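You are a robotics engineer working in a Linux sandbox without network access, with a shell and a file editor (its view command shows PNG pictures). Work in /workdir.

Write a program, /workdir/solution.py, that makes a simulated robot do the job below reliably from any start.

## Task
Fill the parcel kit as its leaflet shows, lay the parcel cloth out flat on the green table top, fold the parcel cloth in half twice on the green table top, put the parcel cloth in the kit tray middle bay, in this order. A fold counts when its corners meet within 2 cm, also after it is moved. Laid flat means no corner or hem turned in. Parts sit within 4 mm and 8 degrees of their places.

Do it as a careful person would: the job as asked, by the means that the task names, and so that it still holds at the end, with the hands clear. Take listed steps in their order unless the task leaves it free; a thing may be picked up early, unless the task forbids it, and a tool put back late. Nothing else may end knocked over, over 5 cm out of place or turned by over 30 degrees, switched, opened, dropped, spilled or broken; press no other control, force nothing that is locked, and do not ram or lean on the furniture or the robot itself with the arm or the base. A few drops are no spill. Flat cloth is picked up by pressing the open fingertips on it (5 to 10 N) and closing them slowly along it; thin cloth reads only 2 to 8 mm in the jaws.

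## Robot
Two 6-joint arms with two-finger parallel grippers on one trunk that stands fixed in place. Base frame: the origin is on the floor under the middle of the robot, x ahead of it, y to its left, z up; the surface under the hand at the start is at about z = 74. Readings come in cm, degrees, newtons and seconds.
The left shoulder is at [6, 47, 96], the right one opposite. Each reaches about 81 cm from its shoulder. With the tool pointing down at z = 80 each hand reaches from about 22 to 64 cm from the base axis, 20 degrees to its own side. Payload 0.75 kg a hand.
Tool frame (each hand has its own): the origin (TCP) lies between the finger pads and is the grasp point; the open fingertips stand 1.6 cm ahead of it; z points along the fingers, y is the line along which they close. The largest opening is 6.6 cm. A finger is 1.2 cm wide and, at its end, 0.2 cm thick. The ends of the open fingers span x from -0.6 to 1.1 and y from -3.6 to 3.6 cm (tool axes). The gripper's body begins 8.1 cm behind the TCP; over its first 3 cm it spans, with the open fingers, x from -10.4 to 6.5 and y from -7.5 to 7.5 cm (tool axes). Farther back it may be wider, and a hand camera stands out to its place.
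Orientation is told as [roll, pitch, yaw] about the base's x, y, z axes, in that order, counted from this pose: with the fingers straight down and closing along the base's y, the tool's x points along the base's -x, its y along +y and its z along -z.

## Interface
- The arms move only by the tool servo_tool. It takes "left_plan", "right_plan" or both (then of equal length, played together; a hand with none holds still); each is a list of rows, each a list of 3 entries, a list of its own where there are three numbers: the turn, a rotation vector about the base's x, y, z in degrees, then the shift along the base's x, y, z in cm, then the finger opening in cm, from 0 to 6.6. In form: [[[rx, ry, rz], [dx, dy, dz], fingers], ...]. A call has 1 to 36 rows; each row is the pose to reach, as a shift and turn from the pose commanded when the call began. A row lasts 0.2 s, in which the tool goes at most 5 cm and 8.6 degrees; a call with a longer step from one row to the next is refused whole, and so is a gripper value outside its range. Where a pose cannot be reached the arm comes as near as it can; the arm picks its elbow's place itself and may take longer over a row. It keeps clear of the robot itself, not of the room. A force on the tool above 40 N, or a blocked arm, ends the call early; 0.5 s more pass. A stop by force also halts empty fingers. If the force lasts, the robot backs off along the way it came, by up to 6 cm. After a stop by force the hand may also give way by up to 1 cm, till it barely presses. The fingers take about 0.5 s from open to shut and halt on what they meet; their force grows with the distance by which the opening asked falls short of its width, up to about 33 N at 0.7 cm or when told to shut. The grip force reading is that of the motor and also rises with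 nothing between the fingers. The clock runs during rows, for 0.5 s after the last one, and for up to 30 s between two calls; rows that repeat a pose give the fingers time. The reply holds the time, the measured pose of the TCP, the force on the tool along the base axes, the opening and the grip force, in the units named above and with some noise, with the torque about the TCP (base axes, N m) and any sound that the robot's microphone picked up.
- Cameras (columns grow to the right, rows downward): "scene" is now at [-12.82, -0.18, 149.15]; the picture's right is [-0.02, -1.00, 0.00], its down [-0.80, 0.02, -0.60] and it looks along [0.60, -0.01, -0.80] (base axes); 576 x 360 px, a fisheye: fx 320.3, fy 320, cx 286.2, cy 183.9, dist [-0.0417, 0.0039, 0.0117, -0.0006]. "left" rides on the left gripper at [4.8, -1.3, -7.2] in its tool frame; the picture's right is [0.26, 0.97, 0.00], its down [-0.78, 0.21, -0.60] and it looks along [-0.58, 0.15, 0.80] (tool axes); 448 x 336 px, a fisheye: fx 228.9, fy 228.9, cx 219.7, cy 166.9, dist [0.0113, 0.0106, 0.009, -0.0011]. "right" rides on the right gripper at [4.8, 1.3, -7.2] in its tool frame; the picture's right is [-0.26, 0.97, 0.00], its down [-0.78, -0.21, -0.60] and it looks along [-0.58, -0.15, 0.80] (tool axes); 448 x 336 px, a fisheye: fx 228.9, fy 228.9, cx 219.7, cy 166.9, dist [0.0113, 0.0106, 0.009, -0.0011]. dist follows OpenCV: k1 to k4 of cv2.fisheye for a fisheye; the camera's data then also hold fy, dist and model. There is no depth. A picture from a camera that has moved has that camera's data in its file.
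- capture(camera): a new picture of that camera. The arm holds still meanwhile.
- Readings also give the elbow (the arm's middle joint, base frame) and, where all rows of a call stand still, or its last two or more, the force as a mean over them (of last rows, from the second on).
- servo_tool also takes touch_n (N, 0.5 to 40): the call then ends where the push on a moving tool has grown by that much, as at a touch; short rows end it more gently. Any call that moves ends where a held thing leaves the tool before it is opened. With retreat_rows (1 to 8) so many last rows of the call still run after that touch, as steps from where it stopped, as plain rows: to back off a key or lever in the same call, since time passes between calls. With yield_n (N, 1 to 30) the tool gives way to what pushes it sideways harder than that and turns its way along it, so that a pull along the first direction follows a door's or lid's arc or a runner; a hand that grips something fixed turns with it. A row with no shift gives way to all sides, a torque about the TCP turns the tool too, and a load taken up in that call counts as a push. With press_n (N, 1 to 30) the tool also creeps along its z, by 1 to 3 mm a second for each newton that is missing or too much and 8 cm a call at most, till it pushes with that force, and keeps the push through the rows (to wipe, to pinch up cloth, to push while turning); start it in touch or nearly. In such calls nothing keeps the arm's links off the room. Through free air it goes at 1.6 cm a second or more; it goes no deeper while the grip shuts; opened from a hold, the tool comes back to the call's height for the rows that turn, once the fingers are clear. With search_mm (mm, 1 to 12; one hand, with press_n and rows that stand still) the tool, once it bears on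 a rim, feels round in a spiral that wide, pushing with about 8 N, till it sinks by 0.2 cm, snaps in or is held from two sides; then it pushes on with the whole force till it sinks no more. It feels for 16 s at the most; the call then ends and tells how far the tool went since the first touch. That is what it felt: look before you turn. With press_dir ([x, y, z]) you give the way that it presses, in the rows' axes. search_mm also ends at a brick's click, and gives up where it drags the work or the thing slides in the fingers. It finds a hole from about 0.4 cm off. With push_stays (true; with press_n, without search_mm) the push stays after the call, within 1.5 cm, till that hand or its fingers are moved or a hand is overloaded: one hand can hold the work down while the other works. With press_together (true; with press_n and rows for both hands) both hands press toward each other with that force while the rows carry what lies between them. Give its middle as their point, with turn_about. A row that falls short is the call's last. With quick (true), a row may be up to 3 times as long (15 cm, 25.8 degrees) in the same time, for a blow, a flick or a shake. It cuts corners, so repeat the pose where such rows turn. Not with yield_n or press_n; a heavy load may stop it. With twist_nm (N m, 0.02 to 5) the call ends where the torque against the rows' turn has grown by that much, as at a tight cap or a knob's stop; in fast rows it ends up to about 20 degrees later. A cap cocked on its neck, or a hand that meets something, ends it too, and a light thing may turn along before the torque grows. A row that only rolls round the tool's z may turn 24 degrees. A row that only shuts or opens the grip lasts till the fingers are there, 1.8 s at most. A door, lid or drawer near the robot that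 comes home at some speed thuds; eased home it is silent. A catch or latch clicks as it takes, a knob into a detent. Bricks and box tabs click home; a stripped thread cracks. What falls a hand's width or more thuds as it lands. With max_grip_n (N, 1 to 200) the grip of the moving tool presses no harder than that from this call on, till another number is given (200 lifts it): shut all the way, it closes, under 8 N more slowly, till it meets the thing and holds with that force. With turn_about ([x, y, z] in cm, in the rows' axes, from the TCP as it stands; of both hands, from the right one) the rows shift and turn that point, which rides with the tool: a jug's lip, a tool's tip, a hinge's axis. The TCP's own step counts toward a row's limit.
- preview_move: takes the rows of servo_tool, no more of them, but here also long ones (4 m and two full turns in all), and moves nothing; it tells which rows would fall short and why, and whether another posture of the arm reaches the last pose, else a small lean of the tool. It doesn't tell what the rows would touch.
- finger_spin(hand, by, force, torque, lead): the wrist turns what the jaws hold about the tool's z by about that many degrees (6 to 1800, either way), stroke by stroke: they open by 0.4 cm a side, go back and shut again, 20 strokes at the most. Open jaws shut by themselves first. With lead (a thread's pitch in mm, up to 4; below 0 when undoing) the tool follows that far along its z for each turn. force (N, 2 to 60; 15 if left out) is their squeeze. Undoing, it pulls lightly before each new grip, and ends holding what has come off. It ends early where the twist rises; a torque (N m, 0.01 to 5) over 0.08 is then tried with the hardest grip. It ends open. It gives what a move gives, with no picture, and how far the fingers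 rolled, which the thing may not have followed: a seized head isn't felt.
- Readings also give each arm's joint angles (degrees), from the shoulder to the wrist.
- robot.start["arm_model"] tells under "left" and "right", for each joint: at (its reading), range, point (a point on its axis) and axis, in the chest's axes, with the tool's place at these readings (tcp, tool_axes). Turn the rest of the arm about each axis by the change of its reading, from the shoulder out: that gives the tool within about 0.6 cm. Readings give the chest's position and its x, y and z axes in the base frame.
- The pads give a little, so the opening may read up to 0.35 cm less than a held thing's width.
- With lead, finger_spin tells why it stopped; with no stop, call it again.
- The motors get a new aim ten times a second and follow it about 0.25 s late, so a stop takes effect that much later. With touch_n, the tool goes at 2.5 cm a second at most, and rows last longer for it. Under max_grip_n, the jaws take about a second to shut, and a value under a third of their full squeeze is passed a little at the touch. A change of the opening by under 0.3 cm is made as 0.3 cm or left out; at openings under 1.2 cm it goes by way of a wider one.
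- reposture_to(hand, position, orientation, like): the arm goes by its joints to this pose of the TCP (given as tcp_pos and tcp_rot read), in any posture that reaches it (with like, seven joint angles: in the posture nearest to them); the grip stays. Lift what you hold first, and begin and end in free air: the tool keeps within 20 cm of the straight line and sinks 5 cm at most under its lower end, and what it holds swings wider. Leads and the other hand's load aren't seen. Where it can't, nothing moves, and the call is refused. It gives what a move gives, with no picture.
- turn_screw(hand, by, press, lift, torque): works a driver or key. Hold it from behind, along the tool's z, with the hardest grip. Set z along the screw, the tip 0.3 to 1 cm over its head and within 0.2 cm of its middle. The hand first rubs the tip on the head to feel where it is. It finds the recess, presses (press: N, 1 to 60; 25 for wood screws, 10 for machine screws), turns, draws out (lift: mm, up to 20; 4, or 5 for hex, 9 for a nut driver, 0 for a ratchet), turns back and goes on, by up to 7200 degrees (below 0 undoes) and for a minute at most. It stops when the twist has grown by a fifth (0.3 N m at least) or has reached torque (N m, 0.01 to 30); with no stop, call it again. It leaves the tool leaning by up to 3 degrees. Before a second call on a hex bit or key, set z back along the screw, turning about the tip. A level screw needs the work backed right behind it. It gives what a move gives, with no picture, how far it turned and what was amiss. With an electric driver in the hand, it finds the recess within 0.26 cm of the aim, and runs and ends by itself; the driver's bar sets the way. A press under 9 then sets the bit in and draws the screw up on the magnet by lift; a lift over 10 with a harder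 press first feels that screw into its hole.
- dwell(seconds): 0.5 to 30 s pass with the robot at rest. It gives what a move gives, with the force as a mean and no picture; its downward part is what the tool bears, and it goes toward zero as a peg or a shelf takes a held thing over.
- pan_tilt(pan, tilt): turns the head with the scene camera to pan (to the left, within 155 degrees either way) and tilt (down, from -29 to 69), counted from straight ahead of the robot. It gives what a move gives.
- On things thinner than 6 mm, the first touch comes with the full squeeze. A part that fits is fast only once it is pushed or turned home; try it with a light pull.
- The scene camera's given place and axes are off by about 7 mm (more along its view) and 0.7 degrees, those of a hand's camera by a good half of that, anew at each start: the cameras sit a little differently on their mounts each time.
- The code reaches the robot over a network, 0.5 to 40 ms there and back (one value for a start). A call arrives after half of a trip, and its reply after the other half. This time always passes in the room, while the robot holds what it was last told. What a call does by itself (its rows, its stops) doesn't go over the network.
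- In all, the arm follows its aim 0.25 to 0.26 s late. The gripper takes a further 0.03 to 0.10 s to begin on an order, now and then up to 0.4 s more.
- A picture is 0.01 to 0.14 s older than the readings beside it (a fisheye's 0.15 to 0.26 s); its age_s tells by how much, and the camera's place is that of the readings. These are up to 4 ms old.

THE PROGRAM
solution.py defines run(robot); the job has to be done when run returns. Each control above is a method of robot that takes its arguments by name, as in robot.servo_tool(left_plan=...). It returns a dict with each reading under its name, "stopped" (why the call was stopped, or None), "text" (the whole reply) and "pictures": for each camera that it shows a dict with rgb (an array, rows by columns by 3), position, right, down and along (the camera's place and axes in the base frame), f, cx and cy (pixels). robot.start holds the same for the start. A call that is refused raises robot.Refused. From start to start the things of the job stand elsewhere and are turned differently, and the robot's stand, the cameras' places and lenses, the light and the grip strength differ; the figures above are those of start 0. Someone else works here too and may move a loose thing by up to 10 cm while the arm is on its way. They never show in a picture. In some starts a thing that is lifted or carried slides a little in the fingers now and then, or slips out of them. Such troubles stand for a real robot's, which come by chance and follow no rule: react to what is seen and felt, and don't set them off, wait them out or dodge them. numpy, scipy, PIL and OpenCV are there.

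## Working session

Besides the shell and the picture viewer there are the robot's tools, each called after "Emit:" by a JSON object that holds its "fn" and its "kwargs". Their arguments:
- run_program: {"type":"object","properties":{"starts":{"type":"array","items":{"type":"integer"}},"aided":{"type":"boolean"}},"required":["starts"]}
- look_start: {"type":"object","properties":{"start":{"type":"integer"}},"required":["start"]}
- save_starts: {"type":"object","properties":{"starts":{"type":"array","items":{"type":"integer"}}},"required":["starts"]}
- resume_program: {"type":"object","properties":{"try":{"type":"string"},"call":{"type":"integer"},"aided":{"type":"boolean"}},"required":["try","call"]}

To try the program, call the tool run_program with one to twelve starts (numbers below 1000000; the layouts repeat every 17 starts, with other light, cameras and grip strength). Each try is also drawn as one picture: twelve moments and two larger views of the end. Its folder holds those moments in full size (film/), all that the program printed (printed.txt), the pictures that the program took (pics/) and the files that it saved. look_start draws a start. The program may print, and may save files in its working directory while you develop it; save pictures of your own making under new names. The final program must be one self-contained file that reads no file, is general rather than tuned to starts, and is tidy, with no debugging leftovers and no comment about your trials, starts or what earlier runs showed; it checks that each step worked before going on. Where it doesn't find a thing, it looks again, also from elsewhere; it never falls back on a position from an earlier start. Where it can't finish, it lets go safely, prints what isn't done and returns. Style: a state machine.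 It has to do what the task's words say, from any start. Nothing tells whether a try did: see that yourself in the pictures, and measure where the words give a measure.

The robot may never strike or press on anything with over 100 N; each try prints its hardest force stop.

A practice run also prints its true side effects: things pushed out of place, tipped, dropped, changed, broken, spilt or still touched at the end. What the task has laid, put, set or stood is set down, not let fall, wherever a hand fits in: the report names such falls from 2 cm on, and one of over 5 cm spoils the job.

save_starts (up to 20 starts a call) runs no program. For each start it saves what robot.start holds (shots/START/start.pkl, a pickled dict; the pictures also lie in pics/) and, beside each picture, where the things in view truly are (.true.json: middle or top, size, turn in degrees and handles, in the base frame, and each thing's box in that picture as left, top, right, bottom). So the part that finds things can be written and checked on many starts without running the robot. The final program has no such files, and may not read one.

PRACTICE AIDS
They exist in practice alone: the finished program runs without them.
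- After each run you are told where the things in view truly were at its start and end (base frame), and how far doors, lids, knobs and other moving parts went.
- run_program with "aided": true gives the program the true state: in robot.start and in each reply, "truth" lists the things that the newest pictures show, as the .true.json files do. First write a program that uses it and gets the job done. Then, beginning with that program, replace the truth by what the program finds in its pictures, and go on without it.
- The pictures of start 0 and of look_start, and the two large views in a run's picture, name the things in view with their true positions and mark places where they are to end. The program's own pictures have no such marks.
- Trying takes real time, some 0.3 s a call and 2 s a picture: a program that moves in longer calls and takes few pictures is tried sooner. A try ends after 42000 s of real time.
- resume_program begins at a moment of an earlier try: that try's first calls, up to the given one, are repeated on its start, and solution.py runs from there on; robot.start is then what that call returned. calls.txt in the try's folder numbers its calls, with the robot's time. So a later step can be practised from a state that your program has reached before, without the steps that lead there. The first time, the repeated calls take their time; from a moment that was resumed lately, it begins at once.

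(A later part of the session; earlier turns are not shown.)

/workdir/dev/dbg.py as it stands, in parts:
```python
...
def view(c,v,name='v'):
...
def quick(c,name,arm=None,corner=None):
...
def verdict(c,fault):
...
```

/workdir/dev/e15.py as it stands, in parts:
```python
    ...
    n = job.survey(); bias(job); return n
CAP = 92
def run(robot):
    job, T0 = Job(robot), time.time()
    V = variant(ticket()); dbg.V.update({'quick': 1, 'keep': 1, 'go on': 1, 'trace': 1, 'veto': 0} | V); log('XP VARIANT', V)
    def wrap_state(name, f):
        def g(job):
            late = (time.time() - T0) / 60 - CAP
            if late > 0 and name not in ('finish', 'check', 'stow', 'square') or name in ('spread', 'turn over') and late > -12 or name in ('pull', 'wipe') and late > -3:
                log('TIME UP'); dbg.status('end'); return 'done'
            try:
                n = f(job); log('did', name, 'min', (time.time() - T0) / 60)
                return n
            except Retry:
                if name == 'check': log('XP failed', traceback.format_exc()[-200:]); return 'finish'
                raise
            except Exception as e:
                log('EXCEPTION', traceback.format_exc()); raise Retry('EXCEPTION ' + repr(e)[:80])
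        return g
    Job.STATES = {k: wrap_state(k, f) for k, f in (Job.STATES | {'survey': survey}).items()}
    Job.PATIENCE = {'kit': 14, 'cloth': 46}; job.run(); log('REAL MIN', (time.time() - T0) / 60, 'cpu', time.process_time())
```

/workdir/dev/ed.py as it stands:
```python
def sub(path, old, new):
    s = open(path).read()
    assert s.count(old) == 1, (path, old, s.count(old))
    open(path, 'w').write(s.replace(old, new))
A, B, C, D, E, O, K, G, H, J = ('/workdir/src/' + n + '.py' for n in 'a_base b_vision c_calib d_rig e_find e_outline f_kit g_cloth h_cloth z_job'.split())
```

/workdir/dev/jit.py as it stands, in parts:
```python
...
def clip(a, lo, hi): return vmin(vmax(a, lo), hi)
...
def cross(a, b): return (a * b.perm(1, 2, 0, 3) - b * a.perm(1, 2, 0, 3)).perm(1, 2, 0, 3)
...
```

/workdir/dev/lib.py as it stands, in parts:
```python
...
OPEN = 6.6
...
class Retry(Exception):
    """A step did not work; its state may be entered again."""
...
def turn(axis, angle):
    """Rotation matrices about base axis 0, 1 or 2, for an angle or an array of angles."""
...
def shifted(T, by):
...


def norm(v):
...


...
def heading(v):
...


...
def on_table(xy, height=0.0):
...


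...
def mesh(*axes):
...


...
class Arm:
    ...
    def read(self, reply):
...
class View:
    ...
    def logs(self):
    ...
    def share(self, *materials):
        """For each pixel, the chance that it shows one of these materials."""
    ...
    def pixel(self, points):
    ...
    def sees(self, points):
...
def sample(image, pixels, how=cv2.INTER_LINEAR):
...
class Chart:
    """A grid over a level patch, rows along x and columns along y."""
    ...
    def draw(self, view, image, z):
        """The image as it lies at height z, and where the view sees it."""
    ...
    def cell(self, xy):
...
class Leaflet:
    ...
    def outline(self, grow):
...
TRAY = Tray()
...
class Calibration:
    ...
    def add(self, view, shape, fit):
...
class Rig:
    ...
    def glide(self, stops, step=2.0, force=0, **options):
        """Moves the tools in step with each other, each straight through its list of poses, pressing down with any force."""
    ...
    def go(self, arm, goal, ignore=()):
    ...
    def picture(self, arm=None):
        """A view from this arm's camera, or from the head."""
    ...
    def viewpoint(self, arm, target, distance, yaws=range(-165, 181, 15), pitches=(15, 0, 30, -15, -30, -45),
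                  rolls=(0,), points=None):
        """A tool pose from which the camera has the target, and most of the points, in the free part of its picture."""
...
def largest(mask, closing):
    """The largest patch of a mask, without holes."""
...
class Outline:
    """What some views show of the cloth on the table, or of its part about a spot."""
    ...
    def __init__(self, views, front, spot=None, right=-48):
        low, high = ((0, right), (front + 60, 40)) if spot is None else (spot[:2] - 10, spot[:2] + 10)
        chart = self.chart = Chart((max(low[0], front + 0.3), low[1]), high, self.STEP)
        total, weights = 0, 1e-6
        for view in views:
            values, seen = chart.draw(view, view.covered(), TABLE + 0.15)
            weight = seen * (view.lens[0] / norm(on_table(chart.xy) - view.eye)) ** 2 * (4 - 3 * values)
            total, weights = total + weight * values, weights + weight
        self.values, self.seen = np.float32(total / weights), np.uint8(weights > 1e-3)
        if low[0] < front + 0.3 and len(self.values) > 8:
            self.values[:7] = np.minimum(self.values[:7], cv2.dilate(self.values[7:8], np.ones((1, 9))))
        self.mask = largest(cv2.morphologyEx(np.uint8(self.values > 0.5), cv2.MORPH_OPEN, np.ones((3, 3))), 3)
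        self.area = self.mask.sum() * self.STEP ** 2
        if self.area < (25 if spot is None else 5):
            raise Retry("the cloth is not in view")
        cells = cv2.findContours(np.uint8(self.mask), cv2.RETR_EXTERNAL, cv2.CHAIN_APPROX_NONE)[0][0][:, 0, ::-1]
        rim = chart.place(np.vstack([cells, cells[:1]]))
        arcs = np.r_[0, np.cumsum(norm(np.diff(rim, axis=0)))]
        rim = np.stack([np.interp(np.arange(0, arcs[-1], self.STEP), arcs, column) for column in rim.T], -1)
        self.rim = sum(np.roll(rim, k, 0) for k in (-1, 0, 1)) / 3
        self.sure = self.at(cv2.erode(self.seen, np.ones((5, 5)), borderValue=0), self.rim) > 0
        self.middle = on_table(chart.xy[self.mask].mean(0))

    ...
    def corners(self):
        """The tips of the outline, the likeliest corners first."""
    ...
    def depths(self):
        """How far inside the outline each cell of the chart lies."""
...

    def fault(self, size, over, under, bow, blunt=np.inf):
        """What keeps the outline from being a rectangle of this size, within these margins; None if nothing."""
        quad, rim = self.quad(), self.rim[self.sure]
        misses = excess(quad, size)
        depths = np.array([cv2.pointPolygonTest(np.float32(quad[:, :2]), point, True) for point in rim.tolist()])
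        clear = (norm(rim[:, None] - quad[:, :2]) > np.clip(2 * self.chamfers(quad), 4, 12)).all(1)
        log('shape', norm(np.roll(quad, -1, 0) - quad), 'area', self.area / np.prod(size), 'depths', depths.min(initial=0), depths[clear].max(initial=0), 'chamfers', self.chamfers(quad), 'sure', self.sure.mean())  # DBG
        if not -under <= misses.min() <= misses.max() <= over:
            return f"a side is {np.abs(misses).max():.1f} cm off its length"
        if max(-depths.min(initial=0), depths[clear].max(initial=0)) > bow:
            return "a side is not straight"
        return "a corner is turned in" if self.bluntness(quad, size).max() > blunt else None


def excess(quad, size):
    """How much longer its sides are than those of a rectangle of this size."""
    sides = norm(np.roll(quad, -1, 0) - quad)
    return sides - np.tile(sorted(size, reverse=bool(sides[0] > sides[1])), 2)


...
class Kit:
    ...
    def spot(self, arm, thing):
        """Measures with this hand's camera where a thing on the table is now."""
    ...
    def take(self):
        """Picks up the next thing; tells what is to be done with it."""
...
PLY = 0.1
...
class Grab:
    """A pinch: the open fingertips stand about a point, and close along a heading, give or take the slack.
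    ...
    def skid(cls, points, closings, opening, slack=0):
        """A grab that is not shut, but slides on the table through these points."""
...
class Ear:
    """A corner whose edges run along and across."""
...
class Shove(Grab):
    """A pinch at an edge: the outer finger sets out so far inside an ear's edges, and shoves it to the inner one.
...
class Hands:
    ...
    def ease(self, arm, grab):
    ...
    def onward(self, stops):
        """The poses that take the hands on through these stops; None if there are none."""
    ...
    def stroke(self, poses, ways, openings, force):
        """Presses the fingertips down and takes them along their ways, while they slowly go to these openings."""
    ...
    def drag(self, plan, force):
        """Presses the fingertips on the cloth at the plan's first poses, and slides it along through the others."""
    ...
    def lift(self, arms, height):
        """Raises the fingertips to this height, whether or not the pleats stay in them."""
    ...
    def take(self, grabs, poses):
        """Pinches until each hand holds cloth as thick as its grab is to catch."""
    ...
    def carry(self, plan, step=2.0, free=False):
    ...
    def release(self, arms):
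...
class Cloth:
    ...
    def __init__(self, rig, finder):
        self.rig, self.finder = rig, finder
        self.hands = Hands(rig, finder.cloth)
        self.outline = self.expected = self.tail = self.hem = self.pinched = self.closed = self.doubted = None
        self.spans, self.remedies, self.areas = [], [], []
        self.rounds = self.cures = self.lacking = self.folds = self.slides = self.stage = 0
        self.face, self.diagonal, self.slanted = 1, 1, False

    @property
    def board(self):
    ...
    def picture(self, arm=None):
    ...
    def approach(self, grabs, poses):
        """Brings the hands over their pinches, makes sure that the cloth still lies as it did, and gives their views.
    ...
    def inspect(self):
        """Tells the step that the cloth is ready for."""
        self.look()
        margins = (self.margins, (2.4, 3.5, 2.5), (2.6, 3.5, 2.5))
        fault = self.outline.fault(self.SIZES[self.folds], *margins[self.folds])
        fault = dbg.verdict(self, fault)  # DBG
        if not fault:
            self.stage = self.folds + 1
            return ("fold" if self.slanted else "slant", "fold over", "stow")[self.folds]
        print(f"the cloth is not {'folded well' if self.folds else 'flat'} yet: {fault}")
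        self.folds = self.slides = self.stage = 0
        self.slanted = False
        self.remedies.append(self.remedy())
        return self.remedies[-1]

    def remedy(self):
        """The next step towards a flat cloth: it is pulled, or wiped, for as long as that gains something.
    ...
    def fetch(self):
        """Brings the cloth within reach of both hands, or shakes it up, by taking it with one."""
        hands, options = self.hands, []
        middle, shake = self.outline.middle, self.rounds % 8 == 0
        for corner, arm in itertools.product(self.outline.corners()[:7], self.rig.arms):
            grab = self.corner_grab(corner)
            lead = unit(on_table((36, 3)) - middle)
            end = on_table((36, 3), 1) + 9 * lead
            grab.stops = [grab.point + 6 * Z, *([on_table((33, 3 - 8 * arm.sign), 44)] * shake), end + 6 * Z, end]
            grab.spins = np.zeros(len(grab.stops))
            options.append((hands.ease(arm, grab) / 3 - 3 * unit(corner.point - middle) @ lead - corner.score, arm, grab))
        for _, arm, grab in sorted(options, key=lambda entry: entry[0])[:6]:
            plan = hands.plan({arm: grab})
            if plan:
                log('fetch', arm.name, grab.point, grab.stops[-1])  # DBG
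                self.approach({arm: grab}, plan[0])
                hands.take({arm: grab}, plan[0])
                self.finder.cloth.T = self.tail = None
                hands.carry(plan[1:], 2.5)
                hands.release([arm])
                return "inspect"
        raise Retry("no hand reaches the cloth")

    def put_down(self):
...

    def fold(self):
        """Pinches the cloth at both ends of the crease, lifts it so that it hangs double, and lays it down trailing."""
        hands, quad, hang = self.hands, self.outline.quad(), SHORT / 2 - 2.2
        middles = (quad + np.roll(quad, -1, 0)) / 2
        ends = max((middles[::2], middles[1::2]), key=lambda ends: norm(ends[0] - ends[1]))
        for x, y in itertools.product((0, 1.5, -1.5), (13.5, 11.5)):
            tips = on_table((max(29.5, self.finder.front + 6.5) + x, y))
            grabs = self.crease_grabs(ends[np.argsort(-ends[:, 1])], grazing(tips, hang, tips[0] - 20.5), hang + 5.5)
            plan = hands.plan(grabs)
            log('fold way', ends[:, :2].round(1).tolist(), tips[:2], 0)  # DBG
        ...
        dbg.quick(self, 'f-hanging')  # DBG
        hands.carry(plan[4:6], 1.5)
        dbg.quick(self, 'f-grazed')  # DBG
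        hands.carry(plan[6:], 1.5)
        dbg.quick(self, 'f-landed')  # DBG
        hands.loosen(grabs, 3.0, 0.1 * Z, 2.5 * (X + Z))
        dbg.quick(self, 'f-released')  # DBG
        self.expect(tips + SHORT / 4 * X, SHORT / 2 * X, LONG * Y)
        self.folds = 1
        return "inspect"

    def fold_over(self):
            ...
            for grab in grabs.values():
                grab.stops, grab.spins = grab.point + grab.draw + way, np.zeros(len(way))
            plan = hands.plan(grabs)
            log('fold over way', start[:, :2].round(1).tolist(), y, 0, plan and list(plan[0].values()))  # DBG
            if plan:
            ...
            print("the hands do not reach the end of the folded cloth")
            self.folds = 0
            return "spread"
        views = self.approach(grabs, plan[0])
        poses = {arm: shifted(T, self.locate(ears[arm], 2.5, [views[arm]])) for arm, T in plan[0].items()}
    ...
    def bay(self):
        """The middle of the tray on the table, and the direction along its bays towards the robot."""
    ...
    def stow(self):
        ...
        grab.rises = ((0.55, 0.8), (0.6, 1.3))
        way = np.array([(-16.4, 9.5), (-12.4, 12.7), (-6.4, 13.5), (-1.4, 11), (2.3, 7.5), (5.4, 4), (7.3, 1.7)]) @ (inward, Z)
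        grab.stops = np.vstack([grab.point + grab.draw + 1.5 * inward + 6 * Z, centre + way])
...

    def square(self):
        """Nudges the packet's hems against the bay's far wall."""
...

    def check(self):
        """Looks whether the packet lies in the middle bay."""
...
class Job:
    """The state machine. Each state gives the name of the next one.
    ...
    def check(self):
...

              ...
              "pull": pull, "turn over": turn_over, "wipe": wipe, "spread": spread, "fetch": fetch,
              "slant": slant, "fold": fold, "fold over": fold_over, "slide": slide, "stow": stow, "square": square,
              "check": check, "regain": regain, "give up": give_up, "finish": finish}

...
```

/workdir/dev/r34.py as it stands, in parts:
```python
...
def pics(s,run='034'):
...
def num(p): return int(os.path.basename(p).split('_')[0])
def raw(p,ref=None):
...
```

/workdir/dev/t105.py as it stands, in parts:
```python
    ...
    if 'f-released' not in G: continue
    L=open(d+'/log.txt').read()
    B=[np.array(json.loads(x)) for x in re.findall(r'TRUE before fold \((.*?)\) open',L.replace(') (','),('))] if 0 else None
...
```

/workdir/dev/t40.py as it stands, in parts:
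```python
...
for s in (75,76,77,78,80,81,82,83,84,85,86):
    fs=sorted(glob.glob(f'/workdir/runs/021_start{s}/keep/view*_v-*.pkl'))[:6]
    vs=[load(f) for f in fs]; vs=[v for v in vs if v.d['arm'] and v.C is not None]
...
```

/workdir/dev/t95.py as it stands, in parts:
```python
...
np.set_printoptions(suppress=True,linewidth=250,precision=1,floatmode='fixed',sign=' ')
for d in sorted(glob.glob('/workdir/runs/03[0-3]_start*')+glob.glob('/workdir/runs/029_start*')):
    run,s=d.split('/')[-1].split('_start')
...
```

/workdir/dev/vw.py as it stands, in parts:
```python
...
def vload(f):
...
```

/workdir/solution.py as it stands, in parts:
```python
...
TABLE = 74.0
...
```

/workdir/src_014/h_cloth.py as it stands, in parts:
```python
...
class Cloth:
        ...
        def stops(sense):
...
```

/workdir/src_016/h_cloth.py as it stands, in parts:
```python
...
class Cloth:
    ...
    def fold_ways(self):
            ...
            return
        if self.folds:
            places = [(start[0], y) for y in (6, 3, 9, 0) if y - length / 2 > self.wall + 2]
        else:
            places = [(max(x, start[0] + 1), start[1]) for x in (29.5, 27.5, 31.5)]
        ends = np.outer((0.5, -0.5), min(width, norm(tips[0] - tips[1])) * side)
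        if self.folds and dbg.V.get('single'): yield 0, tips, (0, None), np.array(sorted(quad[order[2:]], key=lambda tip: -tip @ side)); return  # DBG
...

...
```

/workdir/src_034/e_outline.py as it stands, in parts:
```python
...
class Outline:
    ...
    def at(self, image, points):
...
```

```bash
cd /workdir/dev; cat > t112.py <<'EOF'
# crumple measure on packets
from r34 import *
def creased(o,view):
    light,seen=o.chart.draw(view,view.logs()[...,2],TABLE+0.6)
    inner=(o.depths()>1.6)&(cv2.erode(np.uint8(seen&(o.at(np.uint8(o.mask),o.chart.xy)>0)),np.ones((5,5)))>0)
    dark=cv2.morphologyEx(np.float32(light),cv2.MORPH_BLACKHAT,np.ones((7,7)))
    return dark*inner,inner,light
K={221:842,222:679,223:475,224:531,225:455,226:503,227:493,228:544,229:581,230:635,231:641,232:658}
tiles=[]
def one(name,vs,extra=''):
    try: o=Outline(vs,20,right=-25)
    except Exception as e: print(name,e); return
    out=[]
    for v in vs[:2]:
        d,inner,light=creased(o,v); out.append([round(float((d>t).sum()*0.04),1) for t in (0.08,0.15,0.3)]+[int(inner.sum()*0.04)])
        c=np.int32(o.chart.cell(o.middle)); im=np.uint8(np.clip(np.exp(light),0,255)); im=np.dstack([im,np.where(d>0.15,0,im),np.where(inner,im,im//2)])
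        im=np.pad(im,((80,80),(80,80),(0,0)))[c[0]+20:c[0]+140,c[1]+5:c[1]+155][::-1,::-1]; im=np.ascontiguousarray(im); cv2.putText(im,name,(2,12),0,.45,(0,255,255),1); tiles.append(im)
    print(name,out,extra)
for s,n in K.items():
    P=[p for p in pics(s) if n<=num(p)<=n+2 and 'scene' not in p]
    vs=[raw(p) for p in P]
    for v in vs:
        dark=cv2.dilate(cv2.morphologyEx(np.uint8(v.share('black','robot')>0.3),cv2.MORPH_OPEN,np.ones((11,11))),np.ones((9,9))); v.hidden|=dark
    one(str(s),vs)
for d in sorted(glob.glob('/workdir/runs/03[1-3]_start*')+glob.glob('/workdir/runs/029_start*')):
    L=open(d+'/log.txt').read().splitlines()
    ks=[i for i,l in enumerate(L) if 'XP verdict 2' in l]
    if not ks: continue
    n=int(L[ks[0]][1:].split()[0]); fs=[f for f in sorted(glob.glob(d+'/keep/view*_v-*.pkl')) if n-6<=int(f.split('view')[-1][:4])<=n and 'scene' not in f]
    one(d[-3:],[vload(f) for f in fs],L[ks[0]+1][10:45])
while len(tiles)%12: tiles.append(tiles[0]*0)
Image.fromarray(np.vstack([np.hstack(tiles[i:i+12]) for i in range(0,len(tiles),12)])).save('/workdir/pics/t112.png')
EOF
python3 t112.py
```

```text
221 [[16.9, 2.3, 0.4, 370], [21.6, 5.5, 0.4, 524]] 
222 [[19.1, 5.2, 0.1, 388], [23.8, 8.0, 0.5, 485]] 
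223 [[14.1, 4.2, 0.5, 512], [0.0, 0.0, 0.0, 47]] 
224 [[19.5, 6.1, 0.0, 547], [5.8, 2.6, 0.7, 264]] 
225 [[27.0, 8.7, 0.0, 484], [16.5, 8.4, 0.4, 266]] 
226 [[45.3, 14.7, 3.0, 760], [50.0, 18.2, 3.8, 604]] 
227 [[23.2, 9.9, 0.9, 329], [28.3, 13.8, 2.9, 508]] 
228 [[4.0, 1.6, 0.0, 198], [10.6, 2.3, 0.2, 337]] 
229 [[33.6, 11.0, 0.6, 476], [19.8, 6.1, 0.2, 509]] 
230 [[25.4, 8.2, 0.3, 418], [63.0, 34.2, 8.6, 589]] 
231 [[23.8, 7.8, 0.0, 488], [0.0, 0.0, 0.0, 43]] 
232 [[38.6, 11.7, 2.7, 442], [25.9, 10.8, 1.8, 530]] 
123 [[0.4, 0.0, 0.0, 225], [0.1, 0.0, 0.0, 210]] XP looked spread 2.9 (3d 3.0) rel (
124 [[0.2, 0.0, 0.0, 219], [0.1, 0.0, 0.0, 185]]  XP looked spread 1.9 (3d 2.2) rel 
125 [[0.6, 0.1, 0.0, 230], [0.6, 0.1, 0.0, 217]] XP looked spread 1.5 (3d 1.7) rel (
126 [[0.8, 0.0, 0.0, 250], [0.0, 0.0, 0.0, 238]] XP looked spread 5.6 (3d 5.6) rel (
127 [[0.0, 0.0, 0.0, 229], [0.0, 0.0, 0.0, 214]]  XP looked spread 1.6 (3d 1.9) rel 
129 [[0.0, 0.0, 0.0, 223], [0.0, 0.0, 0.0, 220]]  XP looked spread 1.1 (3d 1.6) rel 
132 [[0.0, 0.0, 0.0, 208], [0.1, 0.0, 0.0, 218]] XP looked spread 1.7 (3d 1.8) rel (
133 [[0.0, 0.0, 0.0, 217], [0.0, 0.0, 0.0, 188]] XP looked spread 1.5 (3d 1.6) rel (
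136 [[0.0, 0.0, 0.0, 223], [0.0, 0.0, 0.0, 207]]  XP looked spread 1.0 (3d 1.5) rel 
137 [[0.0, 0.0, 0.0, 232], [0.1, 0.0, 0.0, 215]] XP looked spread 2.6 (3d 2.7) rel (
138 [[0.0, 0.0, 0.0, 230], [0.0, 0.0, 0.0, 201]] XP looked spread 2.6 (3d 2.9) rel (
139 [[0.0, 0.0, 0.0, 216], [0.0, 0.0, 0.0, 223]] XP looked spread 2.7 (3d 2.7) rel (
141 [[1.8, 0.0, 0.0, 224], [0.1, 0.0, 0.0, 213]] XP looked spread 2.4 (3d 2.6) rel (
146 [[1.2, 0.0, 0.0, 232], [1.3, 0.0, 0.0, 232]] XP looked spread 3.6 (3d 3.7) rel (
147 [[0.1, 0.0, 0.0, 229], [0.0, 0.0, 0.0, 214]] XP looked spread 2.9 (3d 2.9) rel (
165 [[0.2, 0.0, 0.0, 215], [0.0, 0.0, 0.0, 211]] XP looked spread 1.0 (3d 1.6) rel (
179 [[0.0, 0.0, 0.0, 223], [0.0, 0.0, 0.0, 207]]  XP looked spread 3.1 (3d 3.2) rel 
182 [[2.1, 0.0, 0.0, 207], [0.0, 0.0, 0.0, 211]] XP looked spread 1.5 (3d 1.8) rel (
199 [[0.0, 0.0, 0.0, 229], [0.0, 0.0, 0.0, 220]] XP looked spread 1.2 (3d 1.6) rel (
```

```bash
cd /workdir/dev; python3 - <<'EOF'
s=open('t112.py').read()
s=s.replace("""        dark=cv2.dilate(cv2.morphologyEx(np.uint8(v.share('black','robot')>0.3),cv2.MORPH_OPEN,np.ones((11,11))),np.ones((9,9))); v.hidden|=dark
    one(str(s),vs)""","""        near=cv2.dilate(largest(cv2.morphologyEx(np.uint8((v.share('cloth','white','tinted')>0.4)&(np.hypot(*np.meshgrid(np.arange(448)-220,np.arange(336)-110))<110)),cv2.MORPH_OPEN,np.ones((5,5))),3).astype(np.uint8),np.ones((13,13))); v.hidden|=1-near
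        one(str(s),[v])""").replace("right=-25","right=-35").replace("Outline(vs,20","Outline(vs,16")
open('t112.py','w').write(s)
EOF
python3 t112.py | head -26
```

```text
221 [[0.3, 0.0, 0.0, 186]] 
221 [[2.4, 1.6, 1.0, 203]] 
222 [[1.0, 0.0, 0.0, 219]] 
222 [[2.0, 1.2, 0.8, 193]] 
223 [[0.6, 0.4, 0.1, 197]] 
223 [[0.0, 0.0, 0.0, 202]] 
224 [[22.1, 13.0, 5.4, 215]] 
224 [[25.8, 12.5, 4.7, 218]] 
225 [[0.8, 0.6, 0.2, 260]] 
225 [[1.6, 1.0, 0.4, 206]] 
226 [[1.2, 0.9, 0.6, 203]] 
226 [[1.3, 1.1, 0.8, 209]] 
227 [[0.0, 0.0, 0.0, 229]] 
227 [[1.8, 1.6, 0.9, 234]] 
228 [[0.2, 0.1, 0.0, 207]] 
228 [[2.2, 1.8, 1.0, 240]] 
229 [[1.4, 0.8, 0.4, 199]] 
229 [[2.9, 2.0, 0.8, 271]] 
230 [[0.0, 0.0, 0.0, 191]] 
230 [[2.5, 1.8, 1.0, 232]] 
231 [[0.0, 0.0, 0.0, 223]] 
231 [[1.6, 1.2, 0.7, 231]] 
232 [[18.0, 6.6, 0.0, 217]] 
232 [[17.6, 2.6, 1.0, 234]] 
123 [[0.4, 0.0, 0.0, 225], [0.1, 0.0, 0.0, 210]] XP looked spread 2.9 (3d 3.0) rel (
124 [[0.2, 0.0, 0.0, 219], [0.1, 0.0, 0.0, 185]]  XP looked spread 1.9 (3d 2.2) rel 
```

View /workdir/pics/t112.png

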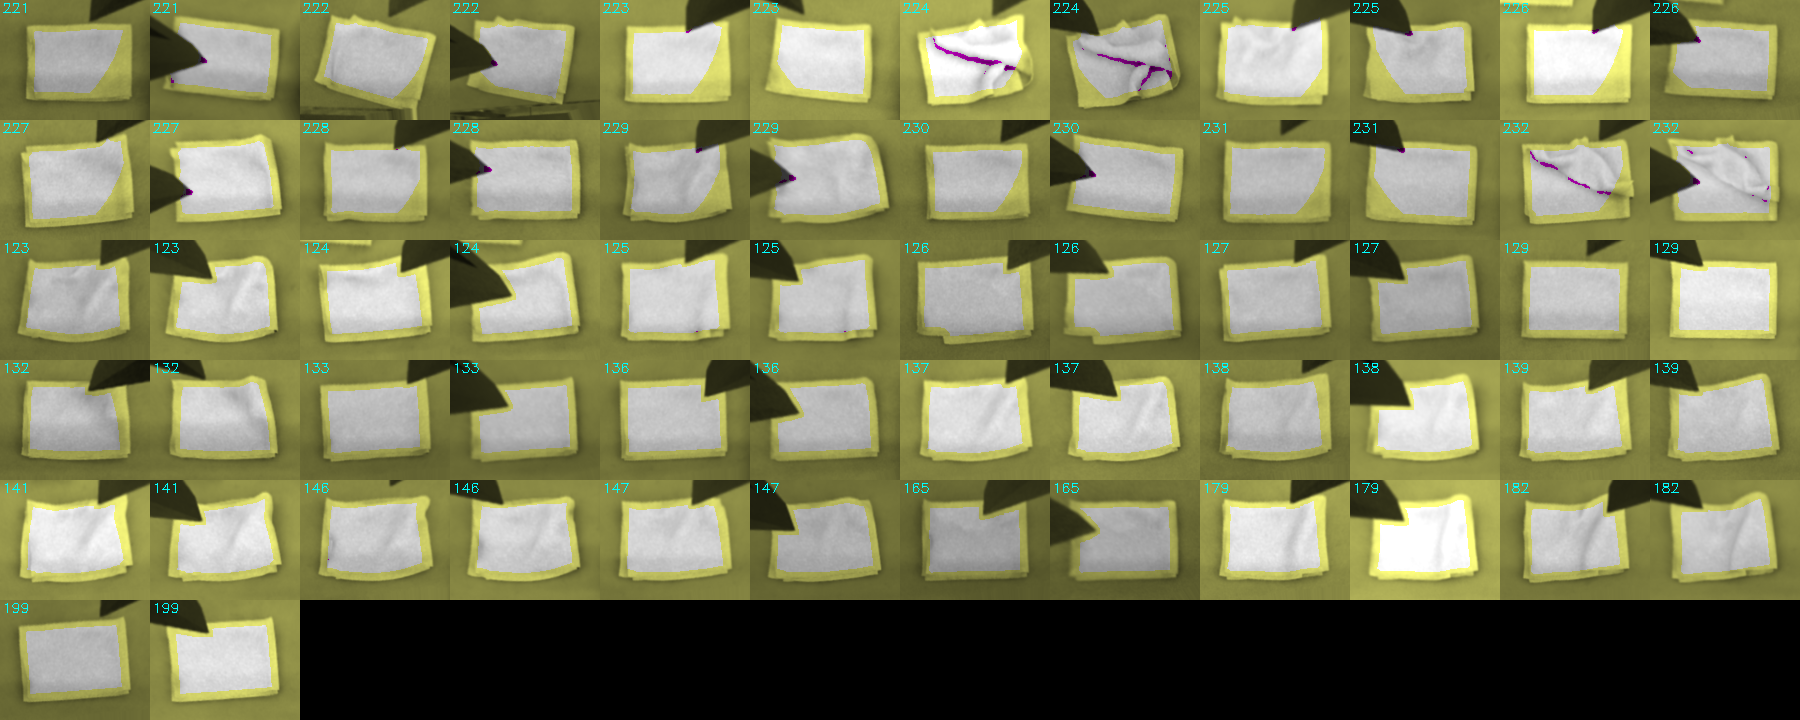

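```bash
cd /workdir/dev; python3 - <<'EOF'
from ed import *
sub(O, """        chart = self.chart = Chart((max(low[0], front + 0.3), low[1]), high, self.STEP)
        total, weights = 0, 1e-6
""", """        chart = self.chart = Chart((max(low[0], front + 0.3), low[1]), high, self.STEP)
        self.views, total, weights = views, 0, 1e-6
""")
sub(O, """    def fault(self, size, over, under, bow, blunt=np.inf):""", """    def wrinkles(self):
        \"\"\"The share of the cloth's top that shows narrow shadows to the hands' cameras.\"\"\"
        inner, dark = self.depths() > 1.6, []
        for view in self.views:
            light, seen = self.chart.draw(view, view.logs()[..., 2], TABLE + 0.6)
            clear = inner & (cv2.erode(np.uint8(seen), np.ones((5, 5))) > 0) & (view.arm is not None)
            dark += list(cv2.morphologyEx(light, cv2.MORPH_BLACKHAT, np.ones((7, 7)))[clear] > 0.08)
        return sum(dark) / (len(dark) + 1000)

    def fault(self, size, over, under, bow, blunt=np.inf):""")
sub(O, """def excess(quad, size):""", """class Hems:
    \"\"\"How far a packet in the bay reaches, seen from close by: its top hem and the leading one along the first axis,
    and its open side along the second.
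    \"\"\"

    def __init__(self, view, origin, axes):
        chart = Chart((4, 1), (13.2, 9.8), 0.05)
        points, (x, y) = origin + chart.xy @ axes, np.moveaxis(chart.xy, -1, 0)
        pixels, seen = view.pixel(points), np.uint8(view.sees(points))
        cloth = seen & (sample(view.share("cloth", "white", "tinted"), pixels) > 0.4)
        cloth = cv2.morphologyEx(cloth, cv2.MORPH_OPEN, np.ones((5, 5))) > 0
        if cloth.mean() < 0.1:
            raise Retry("the packet's hems are not in the bay")
        self.side = np.percentile((y * cloth).max(1)[cloth.any(1)], 60)
        columns = np.flatnonzero(abs(y[0] - self.side + 2.05) < 1.55)
        self.lead = np.percentile((x * cloth).max(0)[columns], 80)
        light = cv2.GaussianBlur(sample(np.log(view.rgb.sum(-1, dtype=np.float32) + 12), pixels), (0, 0), 1.2)
        falls = (np.roll(light, 3, 0) - np.roll(light, -3, 0)) * cv2.erode(seen, np.ones((9, 9)), borderValue=0)
        slants = np.int32(np.outer(np.linspace(-0.3, 0.3, 13), columns - columns[-1]).round())
        rows = np.clip(np.arange(len(x))[:, None, None] + slants, 0, len(x) - 1)
        steps = np.percentile(falls[rows, columns], 35, axis=-1).max(1) * (x[:, 0] > self.lead - 5)
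        first = (steps > 0.09).argmax()
        self.top = min(x[first + steps[first:first + 10].argmax(), 0], self.lead) if first else self.lead


def excess(quad, size):""")

sub(H, """        self.outline = self.expected = self.tail = self.hem = self.pinched = self.closed = self.doubted = None
        self.spans, self.remedies, self.areas = [], [], []
""", """        self.outline = self.expected = self.closed = self.doubted = None
        self.begin()

    def begin(self):
        \"\"\"Forgets what has been done to the cloth.\"\"\"
        self.tail = self.hem = self.pinched = None
        self.spans, self.remedies, self.areas = [], [], []
""")
sub(H, """        fault = dbg.verdict(self, fault)  # DBG
""", """        if self.folds == 2 and self.outline.wrinkles() > 0.035:
            fault = "its top layer is crumpled"
        log('wrinkles %.3f' % self.outline.wrinkles()); fault = dbg.verdict(self, fault)  # DBG
""")
sub(H, """        self.folds = self.slides = self.stage = 0
        self.slanted = False
        self.remedies.append(self.remedy())
""", """        if self.folds:
            return "unfold"
        self.stage, self.slanted = 0, False
        self.remedies.append(self.remedy())
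""")
sub(H, """        for _, arm, grab in sorted(options, key=lambda entry: entry[0])[:6]:
            plan = hands.plan({arm: grab})
            if plan:
                log('fetch', arm.name, grab.point, grab.stops[-1])  # DBG
                self.approach({arm: grab}, plan[0])
                hands.take({arm: grab}, plan[0])
                self.finder.cloth.T = self.tail = None
                hands.carry(plan[1:], 2.5)
                hands.release([arm])
                return "inspect"
        raise Retry("no hand reaches the cloth")
""", """        return self.haul(options)

    def unfold(self):
        \"\"\"Lifts a badly folded cloth by the tip of its top layer until it falls open, and lays it down to begin anew.\"\"\"
        outward, options = np.cross(self.closed, Z) - self.closed, []
        corner = max(self.outline.corners(), key=lambda corner: corner.point @ outward)
        way = on_table(((38, -3), (35, 5), (32, 13), (30, 18))) + np.outer((46, 25, 9, 1), Z)
        for arm, inset in itertools.product(self.rig.arms, (2.0, 3.0)):
            grab = Grab(corner.point + inset * turn(2, corner.inward)[:, 0], corner.inward + 90, 2.6, slack=45)
            grab.stops = np.vstack([grab.point + np.outer((6, 32), Z), way])
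            grab.spins = np.zeros(len(grab.stops))
            options.append((self.hands.ease(arm, grab) + inset, arm, grab))
        self.begin()
        return self.haul(options)

    def haul(self, options):
        \"\"\"Takes the cloth with one hand through the stops of a grab; the options are (cost, arm, grab).\"\"\"
        hands = self.hands
        for _, arm, grab in sorted(options, key=lambda entry: entry[0])[:6]:
            plan = hands.plan({arm: grab})
            if plan:
                log('fetch', arm.name, grab.point, grab.stops[-1])  # DBG
                self.approach({arm: grab}, plan[0])
                hands.take({arm: grab}, plan[0])
                dbg.quick(self, 'u-taken')  # DBG
                self.finder.cloth.T = self.tail = None
                hands.carry(plan[1:], 2.5)
                hands.release([arm])
                dbg.quick(self, 'u-laid')  # DBG
                return "inspect"
        raise Retry("no hand reaches the cloth")
""")
sub(H, """        self.folds = 1
        return "inspect"
""", """        self.folds, self.closed = 1, -Y
        return "inspect"
""")
sub(H, """            self.folds = 0
            return "spread"
""", """            return "unfold"
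""")
sub(H, "(5.4, 4), (7.3, 1.7)])", "(5.6, 4), (7.8, 1.7)])")
s=open(H).read(); a=s.index("    def square(self):"); b=s.index("    def check(self):")
s=s[:a]+'''    def hems(self, spot=(11.5, 6), distance=17):
        """Looks down on the packet's open corner, if possible from its side."""
        rig, arm, (centre, inward) = self.rig, self.rig.right, self.bay()
        origin, axes = centre + 1.5 * Z, np.array([-inward, np.cross(inward, Z)])
        arm.grip = OPEN
        for side, rolls in itertools.product((90, -90), ((0,), (12, -12), (24, -24))):
            goal = rig.viewpoint(arm, origin + spot @ axes, distance, [heading(inward) + side], (0, -15, 15), rolls)
            if goal is not None:
                rig.go(arm, goal)
                break
        view = rig.picture(arm)
        dbg.view(self, view, 'hems%d' % spot[0]); log('hems view', side, rolls, goal)  # DBG
        return Hems(view, origin, axes)

    def nudge(self, start, move):
        """Presses the fingertips on the packet in the bay, and slides it; both are told outward and towards its open side."""
        hands, arm, (centre, inward) = self.hands, self.rig.right, self.bay()
        way = np.linspace(start, np.add(start, move), 3) @ (-inward, np.cross(inward, Z))
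        grab = Grab.skid(centre + (3 + TRAY.FLOOR + 4 * PLY) * Z + way, np.full(len(way), heading(inward)), 1.5, 15)
        plan = hands.onward({arm: [grab, *grab.stops]})
        log('nudge', start, move, plan and [p[arm] for p in plan])  # DBG
        if plan:
            self.rig.glide({arm: [shifted(plan[0][arm], 3.5 * Z)]}, 1.5, openings={arm: grab.opening})
            hands.drag(plan, 6)

    def square(self):
        """Where the packet's top hem lags behind the others, lines them up against the walls of the bay."""
        hems = self.hems()
        if hems.lead - hems.top > 1.65:
            self.nudge((hems.top - 4, hems.side - 4.5), (11.7 - hems.top, min(10.2 - hems.side, 3)))
        return "check"

'''+s[b:]
open(H,'w').write(s)
sub(J, """    def fold(self):
""", """    def unfold(self):
        return self.cloth.unfold()

    def fold(self):
""")
sub(J, '''"slant": slant, "fold": fold, "fold over": fold_over, "slide": slide, "stow": stow, "square": square,
              "check": check, "regain"''', '''"slant": slant, "fold": fold, "fold over": fold_over, "unfold": unfold, "slide": slide, "stow": stow,
              "square": square, "check": check, "regain"''')
EOF
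cp e15.py e16.py; python3 - <<'EOF'
s=open('/workdir/dev/e16.py').read()
s=s.replace("CAP = 92","""CAP = 78
def stretch(c, pin, opening, force=6):
    hands, arm, (centre, inward) = c.hands, c.rig.right, c.bay()
    side = np.cross(inward, Z)
    shove = Shove(Ear(centre + (3 + TRAY.FLOOR + 4 * PLY) * Z + np.array(pin) @ (-inward, side), inward, side), (-opening, 0), opening, -0.08)
    plan = hands.onward({arm: [shove]})
    log('stretch plan', pin, opening, plan and plan[0][arm])
    if plan:
        T = shifted(plan[0][arm], -shove.draw)
        c.rig.glide({arm: [shifted(T, 3.5 * Z)]}, 1.8, openings={arm: opening})
        hands.stroke({arm: T}, {arm: lambda T, s: shifted(T, -s * (OPEN - opening) / 2 * inward)}, {arm: OPEN}, force)
        hands.lift([arm], 5)
def tell(c, name, h=None):
    C = dbg.own()
    if C is None: return
    centre, inward = c.bay(); C = C[[1, 0, 3, 2]] - centre
    log('TRAY', name, 'x', (C @ -inward).round(1), 'y', (C @ np.cross(inward, Z)).round(1), 'z', C[:, 2].round(1), '%.1f/%.1f' % (norm(C[:, None, :2] - C[:, :2]).max(), norm(C[:, None] - C).max()),
        *(['seen top %.1f lead %.1f side %.1f' % (h.top, h.lead, h.side)] if h else []))
def closed_edge(c):
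    centre, inward = c.bay(); view = c.rig.right.sight
    xs = np.arange(-12.2, -2, 0.1); P = centre + 1.2 * Z + mesh(xs, np.linspace(3, 5, 5)) @ np.array([-inward, np.cross(inward, Z)])
    on = ((sample(view.share("cloth", "white", "tinted"), view.pixel(P)) > 0.4) & view.sees(P)).reshape(len(xs), 5).mean(1) > 0.5
    return xs[on.argmax()] if on.any() and view.sees(P).mean() > 0.7 else None
def square(job):
    c = job.cloth
    def seen(name, *a):
        try: h = c.hems(*a)
        except Retry as e: log('no hems', e); h = None
        tell(c, name, h); return h
    seen('far', (-5, 4), 19); edge = closed_edge(c)
    h = seen('landed')
    if h is None: return 'check'
    log('closed edge', edge)
    edge = h.top - 19.3 if edge is None else edge
    y = min(h.side - 2.6, 5.2)
    for k, (x, o) in enumerate(((edge + 1.0, 3.6), (edge + 4.5, 3.6), (edge + 8.5, 3.6), (min(h.top - 7.6, 3.5), 3.6))):
        stretch(c, (x, y), o); tell(c, 'stretch%d' % k)
    seen('stretched out', (14, 6)); h = seen('stretched') or h
    # staged pushes
    x, y = h.top - 3.5, h.side - 4.2
    for name, goal in (('push 10.9', 10.9), ('push 11.7', 11.7)):
        if goal - 3.5 - x > 0.25:
            c.nudge((x, y), (goal - 3.5 - x, 0)); x = goal - 3.5; tell(c, name)
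    h = seen('pushed') or h
    d = float(np.clip(10.0 - h.side, 0.5, 3)); c.nudge((x, y), (0, d)); y += d; tell(c, 'aside')
    c.nudge((x, y), (-1.2, -0.8)); seen('back')
    return 'check'
def inspect(job):
    c = job.cloth; first = c.folds == 2 and not c.slides
    n = job.inspect(); C = dbg.own()
    if first and C is not None and norm(C[:, None, :2] - C[:, :2]).max() > 3.0 and time.time() - dbg.V['T0'] < 60 * (CAP - 14):
        log('XP REDO'); return 'unfold'
    return n""")
s=s.replace("(Job.STATES | {'survey': survey})","(Job.STATES | {'survey': survey, 'square': square, 'inspect': inspect})")
s=s.replace("'veto': 0} | V)","'veto': 0, 'T0': T0} | V)")
s=s.replace("name not in ('finish', 'check', 'stow', 'square')","name not in ('finish', 'check', 'square')")
s=s.replace("if name == 'check': log(","if name in ('check', 'square'): log(")
open('/workdir/dev/e16.py','w').write(s)
EOF
cat build.py; sed -n 1,30p t22.py; cat undef.py | head -20
```

```text
import glob,sys,re
# usage: build.py [final | driver.py]
src=''.join(open(f).read() for f in sorted(glob.glob('/workdir/src/*.py')))
open('/workdir/dev/lib.py','w').write(src)
a=sys.argv[1] if len(sys.argv)>1 else None
if a=='final': src=''.join(l for l in src.splitlines(True) if not l.rstrip().endswith('# DBG'))
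elif a and a!='dev': src+='\n\n'+open(a).read()
if a: open('/workdir/solution.py','w').write(src)
# the cloth states on the kinematic stand-in with a drawn cloth
import sys,time,os; sys.path.insert(0,'/workdir/dev')
import fake,dbg
G={'__name__':'x'}; exec(compile(open('/workdir/solution.py').read(),'/workdir/solution.py','exec'),G); globals().update({k:v for k,v in G.items() if k[0]!='_'})
dbg.ECHO[0]=False; dbg.QUIET[0]=True; L=[]
G['log']=lambda *a: L.append(a)
def tilts(Ts): return [round(float(np.degrees(np.arccos(-T[2,2])))) for T in Ts or []]
def rect(m,a,b): return np.array([m+s*a/2+t*b/2 for s,t in ((1,1),(1,-1),(-1,-1),(-1,1))])
def step(job,st):
    t0,r0=time.process_time(),job.rig.robot.t
    try: n=job.STATES[st](job)
    except Retry as e: n='RETRY '+str(e)
    return '%s>%s %.0fcpu %.0fs'%(st,n,time.process_time()-t0,job.rig.robot.t-r0)
def got(k,f): 
    r=[f(a) for a in L if a[0]==k]; return dbg.fmt(r)
for s in eval(sys.argv[1]):
    job=fake.make(G,s); R=job.rig.robot; c=job.cloth; print('==',s,'front',job.finder.front,'board %.1f wall %.1f'%(c.board,c.wall),flush=True)
    c.hands.stretch=lambda p:[37,25,41.5,18][s%4] if 'spans' in sys.argv else 36.8
    c.left_behind=lambda *a: False
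    f=job.finder.front; least=f+(1.3 if f<20 else 2.5); near=np.clip(c.board-SHORT-4.4,least,max(23,least))
    if 'heap' in sys.argv:
        t=next(t for t in R.truth if t['name']=='parcel cloth'); P=np.array(t['corners']+t['own_corners'])[:,:2]; R.poly=cv2.convexHull(np.float32(P))[:,0]
        step(job,'inspect'); print(step(job,'spread'),got('lay',lambda a:(a[1:8],tilts(a[8])))); L.clear()
    Rz=turn(2,float(s%5-2)*1.5); R.poly=rect(on_table((near+SHORT/2,9.3)),Rz@X*SHORT,Rz@Y*LONG); c.expect(R.poly.mean(0),X*SHORT,Y*LONG); c.tail=X; c.pinched=R.poly; c.spans=[36]
    if 'again' in sys.argv:
        c.pinched=R.poly[2:]; step(job,'inspect'); print(step(job,'spread'),got('lay',lambda a:(a[1:8],tilts(a[8])))); L.clear()
    if 'smooth' in sys.argv:
        print(step(job,'inspect'),step(job,'smooth'),got('smooth',lambda a:(a[1][0],a[2][0],np.round(a[3],1)))); L.clear()
    if 'fold' in sys.argv:
        c.smoothed=True; step(job,'inspect'); print(' ',step(job,'fold'),got('fold way',lambda a:(a[2],a[3])),end=' '); t=[a[2] for a in L if a[0]=='fold way'][-1]; L.clear()
# undefined and unused names in solution.py
import ast,builtins,symtable,re
src=open('/workdir/solution.py').read(); top=symtable.symtable(src,'s','exec'); defined={s.get_name() for s in top.get_symbols() if s.is_assigned() or s.is_imported()}|set(dir(builtins))
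def walk(t):
    for s in t.get_symbols():
        if s.is_global() and s.is_referenced() and s.get_name() not in defined: print('undefined',s.get_name(),t.get_name(),t.get_lineno())
        if t.get_type()=='function' and s.is_local() and not s.is_referenced() and s.get_name() not in ('_','self') and not s.get_name().startswith('.'):
            if not any(s.get_name() in [x.get_name() for x in d.get_symbols()] for d in desc(t)): print('unused local',s.get_name(),t.get_name(),t.get_lineno())
    for c in t.get_children(): walk(c)
def desc(t):
    for c in t.get_children(): yield c; yield from desc(c)
walk(top)
tree=ast.parse(src); names={n.name for n in ast.walk(tree) if isinstance(n,(ast.FunctionDef,ast.ClassDef))}|{n.id for n in ast.walk(tree) if isinstance(n,ast.Name) and n.id.isupper()}|{n.attr for n in ast.walk(tree) if isinstance(n,ast.Attribute) and isinstance(n.ctx,ast.Store)}
print('once only',[n for n in names if len(re.findall(r'\b'+n+r'\b',src))<2])
stored={n.attr for n in ast.walk(tree) if isinstance(n,ast.Attribute) and isinstance(n.ctx,ast.Store)}; loaded={n.attr for n in ast.walk(tree) if isinstance(n,ast.Attribute) and isinstance(n.ctx,ast.Load)}
print('never read',stored-loaded)
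known=stored|names|{n.id for n in ast.walk(tree) if isinstance(n,ast.Name) and isinstance(n.ctx,ast.Store)}
print('self.x unknown',{n.attr for n in ast.walk(tree) if isinstance(n,ast.Attribute) and isinstance(n.value,ast.Name) and n.value.id in('self','rig','hands','finder','kit','arm','outline') and n.attr not in known})
```

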